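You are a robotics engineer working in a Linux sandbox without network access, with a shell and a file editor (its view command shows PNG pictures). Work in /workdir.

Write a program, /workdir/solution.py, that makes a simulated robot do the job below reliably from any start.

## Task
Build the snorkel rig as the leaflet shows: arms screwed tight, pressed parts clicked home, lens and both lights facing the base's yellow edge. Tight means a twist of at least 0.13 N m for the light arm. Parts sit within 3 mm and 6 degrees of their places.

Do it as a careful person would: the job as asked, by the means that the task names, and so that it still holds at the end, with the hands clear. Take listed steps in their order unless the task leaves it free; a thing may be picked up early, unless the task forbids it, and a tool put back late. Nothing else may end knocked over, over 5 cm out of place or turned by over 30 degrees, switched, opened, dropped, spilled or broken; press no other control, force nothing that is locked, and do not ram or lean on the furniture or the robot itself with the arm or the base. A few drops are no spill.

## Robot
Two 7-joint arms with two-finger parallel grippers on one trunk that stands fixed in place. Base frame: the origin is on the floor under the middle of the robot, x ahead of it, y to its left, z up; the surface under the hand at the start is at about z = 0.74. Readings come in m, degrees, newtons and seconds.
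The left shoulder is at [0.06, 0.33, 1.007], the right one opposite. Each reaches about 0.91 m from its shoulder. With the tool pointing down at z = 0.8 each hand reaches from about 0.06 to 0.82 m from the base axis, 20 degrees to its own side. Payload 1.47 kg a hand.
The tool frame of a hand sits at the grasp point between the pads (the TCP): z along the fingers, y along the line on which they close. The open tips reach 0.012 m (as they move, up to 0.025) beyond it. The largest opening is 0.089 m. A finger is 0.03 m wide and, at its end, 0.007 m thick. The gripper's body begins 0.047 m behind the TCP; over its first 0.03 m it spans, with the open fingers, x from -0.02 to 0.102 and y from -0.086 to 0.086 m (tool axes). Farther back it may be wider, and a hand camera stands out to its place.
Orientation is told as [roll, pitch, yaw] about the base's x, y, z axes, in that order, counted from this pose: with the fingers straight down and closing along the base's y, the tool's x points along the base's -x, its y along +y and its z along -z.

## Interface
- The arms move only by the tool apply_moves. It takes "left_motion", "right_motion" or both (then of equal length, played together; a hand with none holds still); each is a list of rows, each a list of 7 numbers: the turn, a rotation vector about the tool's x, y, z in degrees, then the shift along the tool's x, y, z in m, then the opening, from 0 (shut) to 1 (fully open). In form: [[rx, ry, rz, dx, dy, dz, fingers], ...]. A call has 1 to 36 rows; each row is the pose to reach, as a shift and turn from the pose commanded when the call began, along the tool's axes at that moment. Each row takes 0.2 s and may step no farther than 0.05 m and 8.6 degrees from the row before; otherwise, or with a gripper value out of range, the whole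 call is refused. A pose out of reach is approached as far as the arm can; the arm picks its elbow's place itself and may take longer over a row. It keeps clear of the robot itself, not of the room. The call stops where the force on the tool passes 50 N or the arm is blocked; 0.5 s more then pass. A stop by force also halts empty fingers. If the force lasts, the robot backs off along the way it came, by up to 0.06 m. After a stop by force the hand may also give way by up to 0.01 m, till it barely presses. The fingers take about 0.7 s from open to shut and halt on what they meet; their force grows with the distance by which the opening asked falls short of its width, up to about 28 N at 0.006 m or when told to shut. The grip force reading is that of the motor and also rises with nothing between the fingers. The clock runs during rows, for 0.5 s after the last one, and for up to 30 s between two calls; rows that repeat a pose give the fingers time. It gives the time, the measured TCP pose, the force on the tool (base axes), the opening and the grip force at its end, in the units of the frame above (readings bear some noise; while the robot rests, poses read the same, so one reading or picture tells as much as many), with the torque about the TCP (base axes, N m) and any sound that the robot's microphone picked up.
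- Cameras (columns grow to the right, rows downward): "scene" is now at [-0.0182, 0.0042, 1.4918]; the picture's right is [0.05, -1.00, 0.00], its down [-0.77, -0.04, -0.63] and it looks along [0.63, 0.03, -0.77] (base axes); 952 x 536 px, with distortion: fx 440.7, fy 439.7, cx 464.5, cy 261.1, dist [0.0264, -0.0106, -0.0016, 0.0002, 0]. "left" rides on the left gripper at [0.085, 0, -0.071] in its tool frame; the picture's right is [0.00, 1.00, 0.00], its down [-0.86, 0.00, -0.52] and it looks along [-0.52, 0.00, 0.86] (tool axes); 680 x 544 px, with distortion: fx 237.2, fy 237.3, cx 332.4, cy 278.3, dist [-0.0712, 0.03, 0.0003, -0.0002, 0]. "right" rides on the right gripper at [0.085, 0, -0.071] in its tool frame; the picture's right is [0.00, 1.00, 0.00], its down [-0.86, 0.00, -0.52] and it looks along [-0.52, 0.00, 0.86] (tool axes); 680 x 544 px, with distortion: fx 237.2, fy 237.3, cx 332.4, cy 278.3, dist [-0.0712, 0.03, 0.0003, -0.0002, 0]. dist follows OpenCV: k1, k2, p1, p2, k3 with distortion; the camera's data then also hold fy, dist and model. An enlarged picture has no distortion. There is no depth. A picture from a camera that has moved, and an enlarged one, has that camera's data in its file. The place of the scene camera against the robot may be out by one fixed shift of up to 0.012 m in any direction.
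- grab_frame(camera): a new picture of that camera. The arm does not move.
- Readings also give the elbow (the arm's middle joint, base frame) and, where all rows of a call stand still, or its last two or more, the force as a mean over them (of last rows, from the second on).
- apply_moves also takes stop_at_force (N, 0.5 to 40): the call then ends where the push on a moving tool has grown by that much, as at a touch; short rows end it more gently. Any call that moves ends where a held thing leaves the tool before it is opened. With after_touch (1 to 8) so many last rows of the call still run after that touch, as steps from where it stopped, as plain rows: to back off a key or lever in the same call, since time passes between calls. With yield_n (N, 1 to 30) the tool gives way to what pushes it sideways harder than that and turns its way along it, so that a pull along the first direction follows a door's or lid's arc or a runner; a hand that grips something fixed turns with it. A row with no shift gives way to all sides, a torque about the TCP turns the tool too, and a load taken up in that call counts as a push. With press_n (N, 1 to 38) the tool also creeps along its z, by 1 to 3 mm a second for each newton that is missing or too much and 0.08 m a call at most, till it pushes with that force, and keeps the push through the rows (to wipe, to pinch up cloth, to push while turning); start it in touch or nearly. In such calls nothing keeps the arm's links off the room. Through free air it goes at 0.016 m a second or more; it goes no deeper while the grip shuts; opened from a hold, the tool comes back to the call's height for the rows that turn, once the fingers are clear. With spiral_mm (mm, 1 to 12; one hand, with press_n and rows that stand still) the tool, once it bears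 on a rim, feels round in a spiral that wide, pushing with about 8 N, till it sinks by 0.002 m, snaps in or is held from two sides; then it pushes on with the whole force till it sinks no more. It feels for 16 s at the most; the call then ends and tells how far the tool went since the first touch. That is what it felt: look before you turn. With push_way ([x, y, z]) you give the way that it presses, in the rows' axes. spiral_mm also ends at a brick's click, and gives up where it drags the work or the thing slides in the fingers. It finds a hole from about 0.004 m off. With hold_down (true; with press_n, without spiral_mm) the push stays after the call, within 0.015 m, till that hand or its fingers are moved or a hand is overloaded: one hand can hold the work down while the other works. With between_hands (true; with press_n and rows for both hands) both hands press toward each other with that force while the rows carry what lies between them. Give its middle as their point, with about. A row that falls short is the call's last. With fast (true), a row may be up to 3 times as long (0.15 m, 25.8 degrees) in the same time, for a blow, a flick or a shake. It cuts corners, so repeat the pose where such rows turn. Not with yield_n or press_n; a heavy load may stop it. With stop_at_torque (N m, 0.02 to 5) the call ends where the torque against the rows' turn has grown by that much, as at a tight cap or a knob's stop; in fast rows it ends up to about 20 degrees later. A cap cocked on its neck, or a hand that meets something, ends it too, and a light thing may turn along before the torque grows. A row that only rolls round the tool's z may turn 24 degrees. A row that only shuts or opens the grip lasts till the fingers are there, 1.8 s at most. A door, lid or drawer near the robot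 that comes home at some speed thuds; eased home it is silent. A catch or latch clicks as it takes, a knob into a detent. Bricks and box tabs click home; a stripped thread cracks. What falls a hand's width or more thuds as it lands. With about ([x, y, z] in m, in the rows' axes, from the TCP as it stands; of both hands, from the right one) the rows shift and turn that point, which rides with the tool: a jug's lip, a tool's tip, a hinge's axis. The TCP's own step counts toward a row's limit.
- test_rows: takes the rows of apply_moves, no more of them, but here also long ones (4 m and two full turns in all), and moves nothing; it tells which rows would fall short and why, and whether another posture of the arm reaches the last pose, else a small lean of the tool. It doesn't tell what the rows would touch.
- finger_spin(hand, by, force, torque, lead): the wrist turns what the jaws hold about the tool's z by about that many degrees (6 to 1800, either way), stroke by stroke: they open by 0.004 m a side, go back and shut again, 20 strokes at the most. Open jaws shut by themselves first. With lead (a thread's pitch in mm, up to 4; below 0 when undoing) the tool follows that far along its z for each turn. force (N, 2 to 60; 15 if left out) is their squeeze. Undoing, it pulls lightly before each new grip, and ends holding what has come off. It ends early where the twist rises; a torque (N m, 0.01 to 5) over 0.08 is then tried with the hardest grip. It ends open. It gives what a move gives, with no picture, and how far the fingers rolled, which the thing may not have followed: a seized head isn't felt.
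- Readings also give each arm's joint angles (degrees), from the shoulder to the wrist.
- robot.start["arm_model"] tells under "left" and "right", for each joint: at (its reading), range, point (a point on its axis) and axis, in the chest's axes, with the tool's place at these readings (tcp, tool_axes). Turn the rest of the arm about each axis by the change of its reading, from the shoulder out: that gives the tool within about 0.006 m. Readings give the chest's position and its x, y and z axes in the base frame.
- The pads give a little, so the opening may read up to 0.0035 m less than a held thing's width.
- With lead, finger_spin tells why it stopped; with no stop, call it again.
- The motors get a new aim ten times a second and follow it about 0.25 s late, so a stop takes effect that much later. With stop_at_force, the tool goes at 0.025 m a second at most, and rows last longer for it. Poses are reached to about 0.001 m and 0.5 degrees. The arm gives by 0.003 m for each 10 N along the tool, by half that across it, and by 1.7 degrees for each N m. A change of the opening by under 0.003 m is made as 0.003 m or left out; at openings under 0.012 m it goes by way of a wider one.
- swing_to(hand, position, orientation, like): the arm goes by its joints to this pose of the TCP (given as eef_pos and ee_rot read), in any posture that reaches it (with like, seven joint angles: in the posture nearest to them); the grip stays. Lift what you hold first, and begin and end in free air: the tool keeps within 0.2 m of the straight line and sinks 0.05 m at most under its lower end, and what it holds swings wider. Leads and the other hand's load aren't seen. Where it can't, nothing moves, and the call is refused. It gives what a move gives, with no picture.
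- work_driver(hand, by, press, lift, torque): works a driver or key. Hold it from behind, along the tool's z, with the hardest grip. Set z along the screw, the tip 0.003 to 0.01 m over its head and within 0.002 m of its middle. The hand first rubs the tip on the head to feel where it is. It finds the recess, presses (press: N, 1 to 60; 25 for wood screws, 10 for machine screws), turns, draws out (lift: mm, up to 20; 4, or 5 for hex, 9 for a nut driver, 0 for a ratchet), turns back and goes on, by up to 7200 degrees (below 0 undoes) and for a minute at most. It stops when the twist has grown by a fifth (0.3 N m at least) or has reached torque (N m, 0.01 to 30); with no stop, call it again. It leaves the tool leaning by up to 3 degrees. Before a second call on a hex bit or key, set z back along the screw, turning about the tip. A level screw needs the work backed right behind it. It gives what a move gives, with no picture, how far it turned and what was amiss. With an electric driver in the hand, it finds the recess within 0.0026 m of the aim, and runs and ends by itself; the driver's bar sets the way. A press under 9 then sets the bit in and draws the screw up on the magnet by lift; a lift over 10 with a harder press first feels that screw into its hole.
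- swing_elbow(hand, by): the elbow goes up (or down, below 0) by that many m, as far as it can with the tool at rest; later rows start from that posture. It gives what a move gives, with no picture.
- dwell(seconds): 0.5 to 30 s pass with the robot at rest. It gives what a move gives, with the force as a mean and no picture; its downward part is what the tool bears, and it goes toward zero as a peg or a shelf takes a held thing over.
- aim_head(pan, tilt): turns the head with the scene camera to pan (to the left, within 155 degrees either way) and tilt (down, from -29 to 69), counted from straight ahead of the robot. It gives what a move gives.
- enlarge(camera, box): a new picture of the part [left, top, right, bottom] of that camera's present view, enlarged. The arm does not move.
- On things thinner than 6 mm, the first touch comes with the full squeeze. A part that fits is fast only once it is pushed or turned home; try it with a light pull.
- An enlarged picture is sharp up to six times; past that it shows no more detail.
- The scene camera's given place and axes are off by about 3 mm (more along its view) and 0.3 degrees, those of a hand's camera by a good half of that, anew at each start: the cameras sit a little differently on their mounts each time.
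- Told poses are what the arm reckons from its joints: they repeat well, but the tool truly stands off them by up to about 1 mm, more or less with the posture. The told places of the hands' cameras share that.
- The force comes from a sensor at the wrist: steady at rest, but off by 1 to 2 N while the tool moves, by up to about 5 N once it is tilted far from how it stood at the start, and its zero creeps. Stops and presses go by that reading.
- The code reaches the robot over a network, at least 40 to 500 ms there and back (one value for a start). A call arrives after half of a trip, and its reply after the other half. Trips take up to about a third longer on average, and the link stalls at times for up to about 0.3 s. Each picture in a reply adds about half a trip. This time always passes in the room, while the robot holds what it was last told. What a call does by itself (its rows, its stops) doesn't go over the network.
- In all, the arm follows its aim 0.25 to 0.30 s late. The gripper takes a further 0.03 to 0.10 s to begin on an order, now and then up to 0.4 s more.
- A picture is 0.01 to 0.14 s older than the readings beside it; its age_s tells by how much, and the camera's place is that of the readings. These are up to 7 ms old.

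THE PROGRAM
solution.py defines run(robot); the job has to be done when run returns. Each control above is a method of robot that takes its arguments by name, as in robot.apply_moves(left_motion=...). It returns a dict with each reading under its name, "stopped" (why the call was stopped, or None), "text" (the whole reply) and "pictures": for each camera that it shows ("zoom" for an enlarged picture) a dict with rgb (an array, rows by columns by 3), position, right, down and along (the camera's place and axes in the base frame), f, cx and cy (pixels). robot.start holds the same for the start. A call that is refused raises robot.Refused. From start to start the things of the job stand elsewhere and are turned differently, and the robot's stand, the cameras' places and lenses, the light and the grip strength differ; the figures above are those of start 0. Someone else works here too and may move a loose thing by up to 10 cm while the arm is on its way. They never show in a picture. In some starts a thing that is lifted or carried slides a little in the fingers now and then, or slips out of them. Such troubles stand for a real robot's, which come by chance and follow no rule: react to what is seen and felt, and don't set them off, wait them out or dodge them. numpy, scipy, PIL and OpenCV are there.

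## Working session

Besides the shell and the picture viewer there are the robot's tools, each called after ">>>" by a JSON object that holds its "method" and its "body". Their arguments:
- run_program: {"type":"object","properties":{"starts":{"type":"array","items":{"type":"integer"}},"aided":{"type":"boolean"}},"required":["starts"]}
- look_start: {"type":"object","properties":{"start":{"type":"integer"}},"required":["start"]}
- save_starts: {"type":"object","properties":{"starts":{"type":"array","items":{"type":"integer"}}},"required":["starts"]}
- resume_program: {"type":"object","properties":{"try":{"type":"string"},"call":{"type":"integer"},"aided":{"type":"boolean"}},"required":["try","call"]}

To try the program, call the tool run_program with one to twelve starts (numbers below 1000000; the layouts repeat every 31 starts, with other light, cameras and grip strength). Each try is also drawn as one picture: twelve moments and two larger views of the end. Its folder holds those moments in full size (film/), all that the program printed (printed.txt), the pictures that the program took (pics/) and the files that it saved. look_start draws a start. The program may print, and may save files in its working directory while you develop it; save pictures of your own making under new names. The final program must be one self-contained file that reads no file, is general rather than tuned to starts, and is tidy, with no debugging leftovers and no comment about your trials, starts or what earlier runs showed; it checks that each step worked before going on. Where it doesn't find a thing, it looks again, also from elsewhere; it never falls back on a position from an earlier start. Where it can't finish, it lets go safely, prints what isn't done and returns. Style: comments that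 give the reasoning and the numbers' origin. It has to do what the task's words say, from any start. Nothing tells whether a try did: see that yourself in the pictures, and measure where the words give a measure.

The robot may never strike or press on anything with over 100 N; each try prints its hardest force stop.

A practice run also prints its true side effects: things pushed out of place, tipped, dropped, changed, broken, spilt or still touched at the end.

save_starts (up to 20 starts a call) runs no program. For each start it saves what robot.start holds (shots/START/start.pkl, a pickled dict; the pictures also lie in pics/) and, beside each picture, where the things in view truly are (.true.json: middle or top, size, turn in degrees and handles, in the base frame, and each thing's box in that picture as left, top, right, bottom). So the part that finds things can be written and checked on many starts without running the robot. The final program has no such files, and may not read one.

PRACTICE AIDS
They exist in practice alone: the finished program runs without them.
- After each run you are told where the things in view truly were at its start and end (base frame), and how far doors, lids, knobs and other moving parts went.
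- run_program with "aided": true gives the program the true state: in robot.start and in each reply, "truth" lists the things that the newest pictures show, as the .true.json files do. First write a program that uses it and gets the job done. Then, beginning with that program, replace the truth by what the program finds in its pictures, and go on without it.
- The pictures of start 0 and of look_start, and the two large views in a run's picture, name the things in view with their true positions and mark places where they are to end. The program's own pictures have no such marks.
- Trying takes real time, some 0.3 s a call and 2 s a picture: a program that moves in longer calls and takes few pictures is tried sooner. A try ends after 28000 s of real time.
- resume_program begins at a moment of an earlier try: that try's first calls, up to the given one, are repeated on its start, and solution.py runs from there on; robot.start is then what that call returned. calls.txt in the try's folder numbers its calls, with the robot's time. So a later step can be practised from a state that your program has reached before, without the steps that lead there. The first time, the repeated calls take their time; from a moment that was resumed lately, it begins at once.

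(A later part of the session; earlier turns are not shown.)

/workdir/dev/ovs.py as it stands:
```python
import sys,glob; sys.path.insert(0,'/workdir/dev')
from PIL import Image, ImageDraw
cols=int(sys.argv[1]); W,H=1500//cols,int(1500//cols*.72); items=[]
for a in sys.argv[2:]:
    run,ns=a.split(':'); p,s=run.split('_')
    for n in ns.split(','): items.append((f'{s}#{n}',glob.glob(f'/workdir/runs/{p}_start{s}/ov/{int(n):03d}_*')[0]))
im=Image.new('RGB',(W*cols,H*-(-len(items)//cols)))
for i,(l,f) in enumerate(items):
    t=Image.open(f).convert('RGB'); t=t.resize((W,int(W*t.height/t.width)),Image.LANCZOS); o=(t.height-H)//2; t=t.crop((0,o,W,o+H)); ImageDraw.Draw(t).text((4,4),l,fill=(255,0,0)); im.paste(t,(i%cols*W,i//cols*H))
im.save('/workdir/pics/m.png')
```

>>> {"method": "resume_program", "body": {"try": "033_start183", "call": 241}}

```text
start 183: the program ran to its end; ended at 622 s after 60 calls; force stops 0; side effects: none; picture: runs/038_start183/film.png
truly, at the start (base frame, m): rig base middle [0.391, 0.034, 0.797], turned -167.0 degrees; white dive camera middle [0.642, -0.219, 0.766], turned -30.0 degrees; anti-fog cartridge middle [0.509, -0.5, 0.766], turned -78.0 degrees; dive filter middle [0.604, -0.424, 0.78], turned -91.0 degrees; bridge bar middle [0.426, -0.197, 0.748], turned -116.0 degrees; blue grip middle [0.557, -0.093, 0.782], turned 5.0 degrees; orange float middle [0.753, 0.316, 0.761], turned 77.0 degrees; orange float middle [0.391, 0.18, 0.761], turned 39.0 degrees; blue grip middle [0.692, 0.393, 0.782], turned -143.0 degrees; orange float middle [0.548, -0.185, 0.761], turned 54.0 degrees; orange float middle [0.744, -0.565, 0.761], turned 149.0 degrees; dive housing middle [0.695, -0.329, 0.761], turned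 -102.0 degrees; housing lid middle [0.31, -0.37, 0.753], turned 8.0 degrees; bubble level middle [0.5, -0.403, 0.748], turned 28.0 degrees; light arm middle [0.648, 0.295, 0.809], turned -94.0 degrees; dive light middle [0.564, 0.297, 0.767], turned -4.0 degrees
truly, at the end (base frame, m): rig base middle [0.392, 0.032, 0.797], turned -168.0 degrees; white dive camera middle [0.4, 0.032, 0.781], turned -168.0 degrees; anti-fog cartridge middle [0.36, 0.024, 0.781], turned 12.0 degrees; dive filter middle [0.394, 0.058, 0.788], turned 12.0 degrees; bridge bar middle [0.392, 0.03, 0.845], turned -168.0 degrees; blue grip middle [0.49, 0.051, 0.794], turned 17.0 degrees; orange float middle [0.753, 0.316, 0.761], turned 77.0 degrees; orange float middle [0.363, 0.264, 0.761], turned 29.0 degrees; blue grip middle [0.294, 0.01, 0.794], turned 169.0 degrees; orange float middle [0.548, -0.185, 0.761], turned 54.0 degrees; orange float middle [0.744, -0.565, 0.761], turned 149.0 degrees; dive housing middle [0.391, 0.037, 0.772], turned -168.0 degrees; housing lid middle [0.392, 0.031, 0.8], turned 12.0 degrees; bubble level middle [0.5, -0.403, 0.748], turned 28.0 degrees; light arm middle [0.648, 0.295, 0.809], turned -94.0 degrees; dive light middle [0.564, 0.297, 0.767], turned -4.0 degrees
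The snorkel rig is built.
```

```bash
cd /workdir; W=190 dev/lg 038_start183 | tail -n +6 | head -40; cat /tmp/bar_a.txt
```

```text
445c13 ===== bar [0 0 95.5] cpu19
445c14 ROUTE bar 6.8s r18(3.4)d3w10 r20(3.6)d3w10 l0(2.2)d6w28 l0(1.5)d6w28
470c17 go r [314 100 855]y-121l[0 0] 24s 
470c18 inspect bar r [337.2 137.3 754.7]y18.5l137.9 d[4.8 -4.5 -8.3]r[166.6 57.2 1.5] 0.73 n1 #1
492c22 go l [348 104 827]y109l[0 0] 23s 
492c23 inspect bar l [337 134.7 755.6]y19.0l138.3 d[-0.2 -2.5 0.9]r[0.4 0.1 0.5] 0.81 n2 #2
514c27 inspect bar l [324.5 170 755.5]y18.0l138.2 d[-2.3 1.7 0.6]r[131.3 43.2 0.2] 0.78 n1 #3
529c29 go l [336 137 827]y108l[0 0] 16s 
529c30 inspect bar l [325.2 170.5 755 ]y18.3l138.3 d[0.7 0.5 -0.5]r[-0.1 0.5 0.3] 0.8 n2 #4
552c34 inspect bar l [316.1 200.5 740.6]y17.8l0.1 d[0 4.7 0.6]r[0 0.1 -0.2] 0.79 n1 #5
552c34 route bar 0.3s r0(2.3)d6w28 r0(1.5)d6w28
570c38 go r [316 200 827]y-162l[0 0] 18s 
570c39 inspect bar r [316.3 200.5 740.6]y-162.5l0.0 d[0.2 0 0.6]r[0 0 -0.3] 0.76 n2 #6
588c42 LOW inspect bar r d[0.8 0.1 0.2]r[0.1 -0.2 0 ] 0.51 n3 #7
607c47 go r [362 50 900]y-168l[0 0] 2s 
607c51 hold bar w28.1 d[-0.1 0 -0.2]r[-0.1 -0.6 -0.1] [0.65 0.65] #8
607c51 rig d[1 -2.1 0.8]r[0.2 0.1 0 ] met0.60/7 #9
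607c51 mouth base d[0.5 0.2 0 ]r[0 -0.1 0 ] met0.66 #10 #11
615c53 apply r d[-0.9 1.6 0.2] F[-0.5, 0.7, -0.6] Tz0.02 w28.1 FORCE 
618c56 verify bar seated d[-0.4 1.2 -0.3]r[0.3 -0.3 -0.2] [0.8 0.8 1 ] #12
622c57 END cpu115
031_start104 46 old 4 new -174 d8 0.86 0.82 n2
031_start104 47 old 4 new -176 d8 0.71 0.71 n3
031_start131 61 old 10 new -170 d8 0.86 0.82 n2
031_start131 62 old -2 new -179 d8 0.79 0.81 n3
031_start51 46 old -0 new 138 d17 0.73 0.71 n1
031_start51 47 old 0 new 138 d15 0.63 0.62 n2
```

```bash
cd /workdir; export OMP_NUM_THREADS=1; cat /tmp/bar_a.txt; python3 dev/ovs.py 3 031_104:46 031_131:61 031_51:45,46,47,48; grep "inspect bar" runs/031_start51/log.txt | cut -c1-150
```

```text
031_start104 46 old 4 new -174 d8 0.86 0.82 n2
031_start104 47 old 4 new -176 d8 0.71 0.71 n3
031_start131 61 old 10 new -170 d8 0.86 0.82 n2
031_start131 62 old -2 new -179 d8 0.79 0.81 n3
031_start51 46 old -0 new 138 d17 0.73 0.71 n1
031_start51 47 old 0 new 138 d15 0.63 0.62 n2
031_start55 65 old 3 new -143 d28 0.8 0.83 n1
031_start95 45 old 0 new 138 d19 0.59 0.58 n1
031_start95 46 old 0 new 179 d8 0.72 0.74 n2
031_start95 47 old -1 new -179 d8 0.76 0.77 n3
031_start95 48 old -1 new 180 d8 0.72 0.73 n3
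[362s c198] inspect bar l [682.3  53.6 740.1]y-87.5l0.1 d[ 3.  -4.1  0.1]r[ 0.1  0.  -0.5] 0.71 n1  #46
[378s c201] LOW inspect bar l  d[ 0.2 -0.   1.2]r[-0.2 -0.1 -0. ] 0.62 n2  #47
[415s c214] inspect bar l [ 359.8 -182.3  740.4]y-89.9l0.1 d[-0.2 -2.3  0.4]r[-0.1  0.   0.1] 0.7 n1  #49
[433s c218] inspect bar l [ 359.5 -181.8  739.7]y90.0l0.0 d[-0.3  0.5 -0.3]r[-0.  0. -0.] 0.78 n2  #50
[452s c221] inspect bar l  d[-0.  -0.1  0. ]r[ 0.2  0.  -0. ] 0.84 n3  #51
```

View /workdir/pics/m.png

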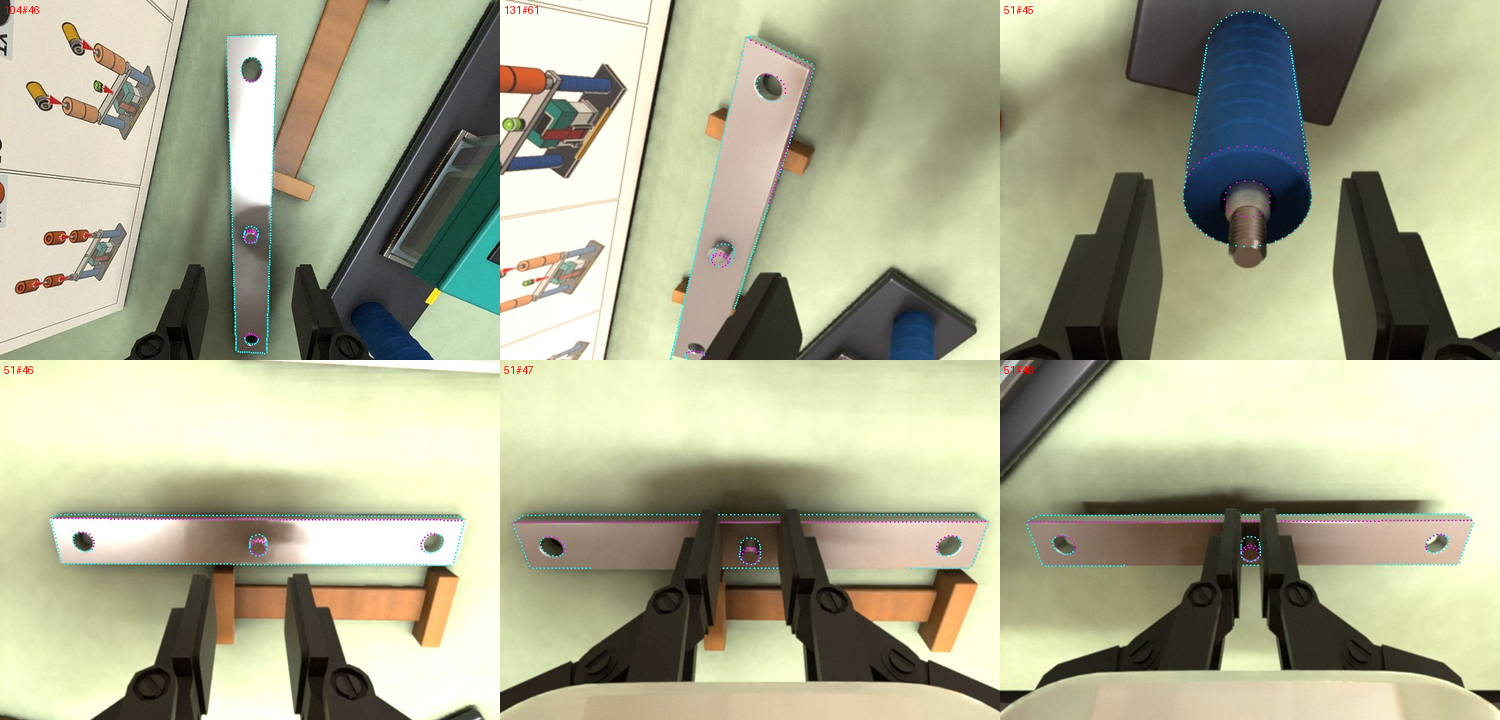

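```bash
cd /workdir && ls src && diff -r /tmp/src_033 src | head -400
```

```text
00_head.py
10_shapes.py
15_parts.py
20_fit.py
25_find.py
28_bench.py
29_camera.py
30_hand.py
40_plan.py
50_work.py
diff -r /tmp/src_033/15_parts.py src/15_parts.py
181,182c181,182
<     blind side its turn can't be told. likenesses are turns (rotation vectors) that leave its outline
<     much as it was, but not the marks on its faces.
---
>     blind side its turn can't be told. likenesses are turns (rotation vectors, about its middle or
>     a pivot) that leave its outline much as it was, but not the marks on its faces.
189c189
<                  raised=0.0, tube=False, askew=(), soft=False, blind=(0, 0, 0), likenesses=()):
---
>                  raised=0.0, tube=False, askew=(), soft=False, blind=(0, 0, 0), likenesses=(), pivot=None):
193a194
>         self.rolls = [resting(d) for d in np.unique([*usual, *fallen], axis=0) for axis in askew if abs(d @ axis) < 0.1]
202c203,204
<         self.likenesses = [nudged(pose(), np.r_[np.radians(each), 0, 0, 0], self.shape.middle) for each in likenesses]
---
>         pivot = self.shape.middle if pivot is None else pivot
>         self.likenesses = [nudged(pose(), np.r_[np.radians(each), 0, 0, 0], pivot) for each in likenesses]
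291,292c293,296
<     Kind("bar", bar_shape, "steel", 1, 180, usual=[turn(X, a) @ -Z for a in (0, 20, 40)], fallen=[Y], stable=[-Z],
<          askew=[X], pinches=[(Y, (-15, 15), (-14, 14), (0, 8)), (X, (-4.9, 4.9), (0, 0), (8, 17))]),
---
>     # Upside down, the bar rests on its peg and an edge, 138 degrees over.
>     Kind("bar", bar_shape, "steel", 1, 180, usual=[turn(X, a) @ -Z for a in (0, 20, 40)],
>          fallen=[Y, turn(X, 138) @ -Z], stable=[-Z], askew=[X], likenesses=[180 * X], pivot=4 * MM * Z,
>          pinches=[(Y, (-15, 15), (-14, 14), (0, 8)), (X, (-4.9, 4.9), (0, 0), (8, 17))]),
diff -r /tmp/src_033/28_bench.py src/28_bench.py
290c290
<             poses = kind.all_yaws([before[:3, :3], *(kind.usual if kind.askew else [])], middle, floor)
---
>             poses = kind.all_yaws([before[:3, :3], *kind.rolls], middle, floor)
diff -r /tmp/src_033/30_hand.py src/30_hand.py
244a245,247
>     def is_home(self):
>         return distance(self.aim, self.home) < 0.02
> 
252c255
<         if distance(self.aim, self.home) > 0.02:
---
>         if not self.is_home():
diff -r /tmp/src_033/40_plan.py src/40_plan.py
84c84,85
<             gap = clearance(hand, T, width, cloud, load) if np.isfinite(hand.effort(T, 0.004, False)) else -1
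---
>             slack = 0.015 if distance(T, start) < 0.06 else 0.004  # the arm may stand stretched beyond the rule
>             gap = clearance(hand, T, width, cloud, load) if np.isfinite(hand.effort(T, slack, False)) else -1
diff -r /tmp/src_033/50_work.py src/50_work.py
24a25
>         Where no way leads there, the arm's posture may be at fault, so it tries once more from its home.
25a27,30
>         def way():
>             poses = find_way(hand, goal, cloud)
>             return poses if poses and hand.reaches([*poses, purpose]) else None
> 
32,33c37,40
<         poses = find_way(hand, goal, cloud)
<         if poses and hand.reaches([*poses, purpose]) and hand.follow(poses):
---
>         if not (poses := way()) and not hand.is_home():
>             self.park()
>             poses = way()
>         if poses and hand.follow(poses):
40c47
<             if hand is not but and distance(hand.aim, hand.home) > 0.02:
---
>             if hand is not but and not hand.is_home():
383a391,416
>     def roll_over(self, bar):
>         """Rolls an upside-down bar onto its bottom, since no grasp can turn it so far.
> 
>         The fingers come down astride its peg, 4 mm from the raised edge, and roll it over the low one. Till it
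>         stands on its side they rise as steeply as that edge has to, since a level push only slides it along.
>         """
>         opening, cloud, before = 0.04, self.bench.cloud(bar), bar.pose
>         edge = min(carry(before, np.array([(0, -14, 8), (0, 14, 8)]) * MM), key=lambda point: point[2])
>         back = unit(before[:3, 2] * (1, 1, 0))
>         # From the low edge to the middle of the 30 mm wide fingers, and from the table to their tips.
>         path = [(*(edge + away * MM * back)[:2], TABLE_Z + height * MM + tip_reach(opening))
>                 for away, height in ((40, 3), (34, 3), (16, 22), (-5, 24))]
>         ways = [[pose(place, tool_axes(yaw_of(before) + yaw)) for place in path] for yaw in (90, 270)]
>         for hand, way in sorted(itertools.product(self.hands, ways), key=lambda pair: pair[0].effort(pair[1][0])):
>             room = min(clearance(hand, T, opening, cloud) for T in way)
>             if room > 1.2 * MM and self.travel(hand, backed(way[0], STANDOFF), way[0], opening):
>                 self.inspect(hand, bar)
>                 if distance(bar.pose, before) < 3 * MM and angle_between(bar.pose, before) < 6:
>                     if not hand.grope(-STANDOFF * UP, 0.004):
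>                         hand.move(*way[1:], metres=0.003)
>                         bar.lay(upright(*(edge - 22 * MM * back)[:2], TABLE_Z, yaw_of(before)))
>                     hand.move(backed(hand.aim, STANDOFF), metres=0.02)
>                     self.inspect(hand, bar)
>                 return
>         raise Trouble("the bar lies upside down where no hand gets at it")
> 
637a671,674
>             if seat.kind.name == "bar" and parts and parts[0].pose[2, 2] < -0.5:
>                 self.subject = parts[0]
>                 self.roll_over(parts[0])
>                 continue
```

```bash
cd /workdir && cat src/28_bench.py
```

```text
# ----------------------------------------------------------------------------------------------
# What is known of the table and the things on it
# ----------------------------------------------------------------------------------------------

FOUND, SURE = 0.5, 0.65  # scores: a wrong thing or pose stays under the first, a right one mostly passes the second
FURNITURE = ("leaflet", "board", "stand", "rest")
ON_TABLE, ASKEW = stiffness((0.3, 0.3, 5), (6, 6, 0.3)), stiffness(8, (6, 6, 0.3))
CLOSE_FLAT, CLOSE_ASKEW = stiffness((0.3, 0.3, 5), (6, 6, 0.5)), stiffness(8, 7)
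RIG_ON_TABLE = stiffness((0.1, 0.1, 1.5), (3, 3, 0.5))

# Rounds of a search: the score that counts, how many of the usual, fallen and tumbled ways of lying
# are tried, at how many patches of the thing's colour, and how far round each (in the thing's radii).
FROM_AFAR = ((0.7, 1, 5, 0.6), (0.6, 1, 5, 0.6), (0.6, 2, 5, 0.6), (FOUND, 2, 5, 0.6), (FOUND, 1, 5, 1.0))
FROM_NEAR = ((0.75, 2, 3, 0.9), (FOUND, 3, 2, 0.9))


def lowered(kind, T, eye, floor=TABLE_Z):
    """T slid along the line of sight, which a picture tells least about, till the thing touches a level floor."""
    way = eye - carry(T, kind.shape.middle)
    return shifted(T, way / way[2] * (floor - carry(T, kind.shape.hull)[:, 2].min()))


class Thing:
    """A thing of the kit: loose at a pose, mounted at a seat (a pose on the base), or neither:
    then it is in a hand or not found."""

    def __init__(self, kind, base=None):
        self.kind, self.base = kind, base
        self.loose = self.seat = None
        self.views = []  # finders of the hands' cameras, since it came to lie where it is
        self.last = None  # its likeliest pose while it is lost

    @property
    def pose(self):
        if self.seat is None:
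            return self.loose
        return None if self.base.pose is None else self.base.pose @ self.seat

    @property
    def body(self):
        return self.kind.shape, self.pose

    @property
    def middle(self):
        return carry(self.pose, self.kind.shape.middle)

    def lay(self, T, views=()):
        self.loose, self.views = T, list(views)
        if T is not None:
            self.last = None

    def lose(self, last):
        self.loose, self.views, self.last = None, [], last


class Bench:
    def __init__(self):
        self.base = Thing(KINDS["base"])
        self.things = [self.base] + [Thing(kind, self.base) for kind in KINDS.values() if kind.name != "base"
                                     for _ in range(kind.count)]
        self.rim = None
        self.covered = np.zeros((0, 3))  # points of the table that the head doesn't see bare
        self.lane = np.zeros((0, 3))  # points over which an arm has to reach, and nothing is put down
        self.strays = []  # point clouds of what the head sees there and can't name
        self.mistaken = []  # (kind, place) of finds that a close look didn't bear out

    def all(self, *names):
        return [thing for thing in self.things if thing.kind.name in names]

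    def placed(self, *without):
        return [thing for thing in self.things if thing.pose is not None and thing not in without]

    def loose(self, *kinds):
        return [thing for thing in self.things if thing.loose is not None and thing.kind in kinds]

    def missing(self):
        return [thing for thing in self.things
                if thing.loose is None and thing.seat is None and thing.kind.name not in FURNITURE]

    def bodies(self, *without):
        return [thing.body for thing in self.placed(*without)]

    def riders(self, thing, T):
        """The mounted parts that come along if this thing is at T: none but for the base."""
        return [(other.kind.shape, T @ other.seat) for other in self.things
                if other.seat is not None and thing is self.base]

    def inland(self, points):
        """How far inside the table's rim each point lies."""
        return np.array([cv2.pointPolygonTest(self.rim, (float(p[0]), float(p[1])), True) for p in points])

    def sunk(self, kind, T):
        """How deep a part at this pose would reach into the table, or into the board well inside its edges."""
        points, (board,) = carry(T, kind.shape.hull), self.all("board")
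        floor = np.full(len(points), TABLE_Z)
        if board.pose is not None and kind.grasps:
            halfway = np.c_[points[:, :2], floor + 6 * MM]
            floor += 12 * MM * (board.kind.shape.gap(carry(inverse(board.pose), halfway)) < -4 * MM)
        return (floor - points[:, 2]).max()

    def rested(self, thing, T, eye=None):
        """T set exactly as the thing has to rest there, or None if it may be leaning on something.

        Clear of all else it lies on the table in one of its few ways. Among other things only standing
        upright is sure: on the table or a holder, or at any height in a seat of the rig.
        """
        kind, floor = thing.kind, TABLE_Z
        points, middle = carry(T, kind.rough.hull), carry(T, kind.shape.middle)
        if all(shape.gap(carry(inverse(P), points)).min() > 8 * MM for shape, P in self.bodies(thing)):
            down = T[:3, :3] @ kind.downs[(kind.downs @ T[2, :3]).argmin()]
            flat = pose(middle, resting(down) @ T[:3, :3]) @ pose(-kind.shape.middle)
            near = down[2] < np.cos(np.radians(160))
            return lowered(kind, flat, middle + UP if eye is None else eye) if near else None
        for name, height in (("stand", 6), ("board", 12), ("base", 10)):
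            holder, = self.all(name)
            if holder is not thing and holder.pose is not None:
                if holder.kind.shape.gap(carry(inverse(holder.pose), [[*T[:2, 3], TABLE_Z + 5 * MM]])) < 0:
                    floor = max(TABLE_Z + height * MM, T[2, 3] if name == "base" else 0)
        return upright(*T[:2, 3], floor, yaw_of(T)) if lean_of(T) < 3 and abs(T[2, 3] - floor) < 3 * MM else None

    def cloud(self, *without):
        """Points on all that a hand could hit, the wall behind the table included."""
        ends = self.rim[np.argsort(self.rim[:, 0])[2:]]
        wall = [(*xy, z) for xy in np.linspace(*ends, 40) for z in np.arange(TABLE_Z, 1.3, 0.04)]
        lost = [carry(thing.last, thing.kind.cloud) for thing in self.missing() if thing.last is not None]
        known = [carry(thing.pose, thing.kind.cloud) for thing in self.placed(*without)]
        return np.vstack([wall, *known, *lost, *self.strays])

    def free_spots(self, *without, count=6):
        """Places with room to put a part down, seen to be bare, near the robot where both hands get at them."""
        spots = level_grid((0.3, 0.62), (-0.5, 0.5), 0.02).reshape(-1, 3)
        taken = np.vstack([self.cloud(*without), self.lane])
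        room = np.minimum(cKDTree(taken[:, :2]).query(spots[:, :2])[0], self.inland(spots))
        unsure = cKDTree(self.covered).query(spots)[0] < 0.05
        merit = np.minimum(room, 0.11) - 0.15 * np.hypot(spots[:, 0] - 0.4, 0.5 * spots[:, 1]) - 0.1 * unsure
        merit[room < 0.05] = -np.inf
        picks = []
        while len(picks) < count and np.isfinite(merit.max()):
            picks.append(spots[merit.argmax()])
            merit[np.linalg.norm(spots - picks[-1], axis=1) < 0.1] = -np.inf
        return picks

    def find_table(self, finder):
        """Takes the table's rim, and the leaflet from the wide patch of table that it hides."""
        grid = level_grid((0.1, 1.25), (-0.85, 0.85), 5 * MM)

        def largest(mask, rows, columns):
            mask = cv2.morphologyEx(mask.astype(np.uint8), cv2.MORPH_OPEN, np.ones((rows, columns), np.uint8))
            _, labels, stats, _ = cv2.connectedComponentsWithStats(mask, connectivity=4)
            return labels == 1 + stats[1:, 4].argmax() if len(stats) > 1 else mask > 0
        top = largest(finder.bare(grid), 5, 5)
        self.rim = cv2.boxPoints(cv2.minAreaRect(grid[top][:, :2].astype(np.float32)))
        within = (self.inland(grid.reshape(-1, 3)) > 0.02).reshape(top.shape)
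        patch = grid[largest(within & ~top, 9, 61)]
        if len(patch):
            leaflet, = self.all("leaflet")
            kind, foot = leaflet.kind, patch[patch[:, 0] < patch[:, 0].min() + 0.05]
            T = pose((foot[:, 0].min(), foot[:, 1].mean(), TABLE_Z), turn(UP, -90) @ kind.usual[0])
            fits = [fit([finder.view], [(kind.shape, shifted(T, by))], stiffness((1, 1, 5), (20, 20, 1)), 0.012)[0]
                    for by in level_grid((-0.18, 0.1), (-0.06, 0.061), 0.015, 0).reshape(-1, 3)]
            leaflet.lay(max(fits, key=lambda P: finder.rating(kind, P, [])))

    def review(self, finder):
        """Notes where the table is bare; gives the loose things that the view no longer shows at their places."""
        grid = level_grid((0.24, 0.7), (-0.58, 0.58), 5 * MM)
        self.covered = grid[cv2.dilate(finder.bare(grid).astype(np.uint8), np.ones((2, 2))) == 0]

        def gone(thing):
            others = self.bodies(thing)
            T, _ = fit([finder.view], [thing.body], stiffness(1, 3), 3 * MM, others)
            score, in_sight = finder.score(thing.kind, T, others)
            return in_sight > 0.3 and (score < 0.45 or distance(T, thing.pose) > 0.008)
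        return [thing for thing in self.placed(*self.all("leaflet")) if thing.seat is None and gone(thing)]

    def check_heading(self, view):
        """Work on the rig can turn it about a post, and from an arm's top a hand doesn't see that.

        The head's word on it is good to half a degree. A right fit meets over 55 % of the edges, a wrong one fewer.
        """
        base = self.base
        others = [thing.body for thing in self.placed(base) if thing.seat is None]

        def fitted(degrees, x):
            T = base.pose @ pose((x, 0, 0), turn(UP, degrees)) @ pose((-x, 0, 0))
            return fit([view], [(base.kind.shape, T), *self.riders(base, T)], RIG_ON_TABLE, 4 * MM, others)
        best = fitted(0, 0)
        if best[1] < 0.55:
            turned = max((fitted(degrees, x) for degrees in (-8, -5, -2, 2, 5, 8) for x in (-0.1, 0, 0.1)), key=second)
            best = turned if turned[1] > best[1] + 0.08 else best
        if best[1] > 0.45 and angle_between(best[0], base.pose) > 1:
            base.lay(best[0])

    def settled(self, kind, T, eye):
        """T slid along the line of sight till the thing rests on the table, the base or a wooden holder."""
        if kind.name in FURNITURE or kind.name == "base" or kind.raised and lean_of(T) < 20:
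            return T
        holders = [thing.body for thing in self.all("board", "stand", "rest", "base") if thing.pose is not None]
        for height in range(17):
            T = lowered(kind, T, eye, TABLE_Z + height * MM)
            if all(shape.gap(carry(inverse(P) @ T, kind.rough.hull)).min() > -1.5 * MM for shape, P in holders):
                break
        return T

    def clashes(self, kind, T):
        """Whether a part at this pose would sit deep inside another. Holders don't count: heights are found later."""
        points, middle = carry(T, kind.rough.patches[:, :3]), carry(T, kind.shape.middle)
        return kind.colour != "wood" and any(
            thing.kind is kind and np.linalg.norm(thing.middle - middle) < 0.02
            or (thing.kind.shape.gap(carry(inverse(thing.pose), points)) < 0).mean() > 0.04
            for thing in self.placed() if thing.kind.colour != "wood")

    def seek(self, finder, things, rounds):
        """Seeks these things anew. The surest finds are taken first, as they explain rival patches away.

        What isn't found stays where it was believed to be: an obstacle, and a place to look at closely.
        From afar it takes a good score to overrule what a hand's camera has seen.
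        """
        believed, tried, eye = {thing: (thing.loose, thing.views) for thing in things}, {}, finder.view.eye
        for thing in things:
            thing.lay(None)
        for (least, ways, seeds, width), thing in itertools.product(rounds, things):
            if thing.loose is not None:
                continue
            kind, known = thing.kind, self.bodies()
            best = (max(least, 0.75) if believed[thing][1] and rounds is FROM_AFAR else least, None)
            rivals, last = finder.rivals(kind, known), believed[thing][0] if thing.last is None else thing.last
            wrong = [place for other, place in self.mistaken if other is kind and rounds is FROM_AFAR]
            for way, place in itertools.product(range(ways), finder.seeds(kind, rivals, self.rim)[:seeds]):
                key = (kind.name, way, width, *np.round(place[:2] / 0.01))
                if key not in tried:
                    rotations = (kind.usual, kind.fallen, kind.tumbled)[way]
                    poses = kind.all_yaws(rotations, place, TABLE_Z + kind.raised * (way == 0), 15 * (way == 2))
                    spread = ASKEW if way or kind.askew else ON_TABLE
                    guesses = [self.settled(kind, T, eye)
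                               for T in finder.search(kind, poses, max(0.02, width * kind.shape.radius), rivals)]
                    tried[key] = [fit([finder.view], [(kind.shape, T)], spread, 5 * MM, known)[0] for T in guesses]
                for T in tried[key]:
                    # A thing seldom tips over unless it was dropped, and seldom gets much over 10 cm away.
                    doubt = way * (0.12 if thing.last is None and rounds is FROM_AFAR else 0.03)
                    doubt += 0 if last is None else 0.3 * max(0.0, distance(T, last) - 0.12)
                    rating = finder.rating(kind, T, known + self.riders(thing, T), rivals) - doubt
                    fresh = all(np.linalg.norm(carry(T, kind.shape.middle) - place) > 0.015 for place in wrong)
                    if rating > best[0] and fresh and not self.clashes(kind, T):
                        best = (rating, T)
                if best[0] > 0.8:
                    break
            thing.lay(best[1])
        for thing, (T, views) in believed.items():
            if thing.loose is not None:
                thing.lay(self.settled(thing.kind, thing.loose, eye))
            elif T is not None and not (thing.kind.count > 1 and self.clashes(thing.kind, T)):
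                thing.lay(T, views)

    def pin_down(self, finder, thing, radius):
        """Takes a loose thing's exact pose from a close view, about radius from where it was; gives its score."""
        kind, before, others = thing.kind, thing.pose, self.bodies(thing)
        sure = 0.85 if kind.askew else SURE  # a light's barrel fits however it is rolled

        def fitted(T, views, spread=CLOSE_ASKEW):
            T, _ = fit([each.view for each in views], [(kind.shape, T)], spread, 5 * MM, others)
            ratings = [each.rating(kind, T, others) for each in views]
            # One view can suit a pose that is in the table, above all if that hides a part which is hard to see.
            return min(ratings[0], np.mean(ratings)) - 15 * max(0.0, self.sunk(kind, T) - 2 * MM), T, views

        def flat(starts, views):
            poses = [P for P in (self.rested(thing, T, finder.view.eye) for T in starts) if P is not None]
            return max((fitted(P, views, CLOSE_FLAT) for P in poses), key=first, default=(-1, before, []))

        def climbed(starts, views):
            """A free fit can bend to the picture's errors, so it has to be clearly better than a flat one.
            Edges pull only from a few mm away, so it is also begun tipped to each side."""
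            level = flat(starts, views)
            if level[0] > sure:
                return level
            best = max((fitted(T, views) for T in starts), key=first)
            tip = np.clip(6 * MM / kind.shape.radius, 0.06, 0.2)
            for _ in range(3):
                about = carry(best[1], kind.shape.middle)
                tipped = max((fitted(nudged(best[1], np.r_[way * tip, 0, 0, 0], about), views)
                              for way in (X, -X, Y, -Y)), key=first)
                if tipped[0] < best[0] + 0.01:
                    break
                best = tipped
            level = max(level, flat([best[1]], views), key=first)
            return level if level[0] > best[0] - 0.08 else best

        @functools.cache
        def nearby():
            middle, floor = carry(before, kind.shape.middle), max(carry(before, kind.shape.hull)[:, 2].min(), TABLE_Z)
            poses = kind.all_yaws([before[:3, :3], *kind.rolls], middle, floor)
            rolled = [nudged(before, np.r_[before[:3, :3] @ axis * angle, 0, 0, 0], middle)
                      for axis in kind.askew for angle in np.radians(range(-90, 91, 15))]
            return [before, *(lowered(kind, T, finder.view.eye, floor) for T in rolled),
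                    *finder.search(kind, poses, radius, finder.rivals(kind, others))]

        @functools.cache
        def otherwise():
            self.seek(finder, [thing], FROM_NEAR)
            return [before if thing.pose is None else thing.pose]

        def sought(views):
            best = climbed([before], views) if len(views) > 1 else (-1, before, [])
            for starts in (nearby, otherwise):
                if best[0] < sure:
                    found = climbed(starts(), views)
                    # While the thing passes at its place, a better likeness elsewhere is something else.
                    if found[0] > best[0] + 0.08 and (best[0] < FOUND or distance(found[1], before) < 0.08):
                        best = found
            return best

        # Earlier views tell what one alone can't, but count only as long as the thing hasn't moved.
        score, T, views = sought([finder, *thing.views[:2]])
        if score < FOUND and len(views) > 1:
            score, T, views = sought([finder])
        for turned in [T @ likeness for likeness in kind.likenesses]:
            if fitted(turned, views)[0] > score and (found := climbed([turned], views))[0] > score + 0.03:
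                score, T, views = found
        thing.lay(kind.nearest_alike(T, before), views)
        return score
```

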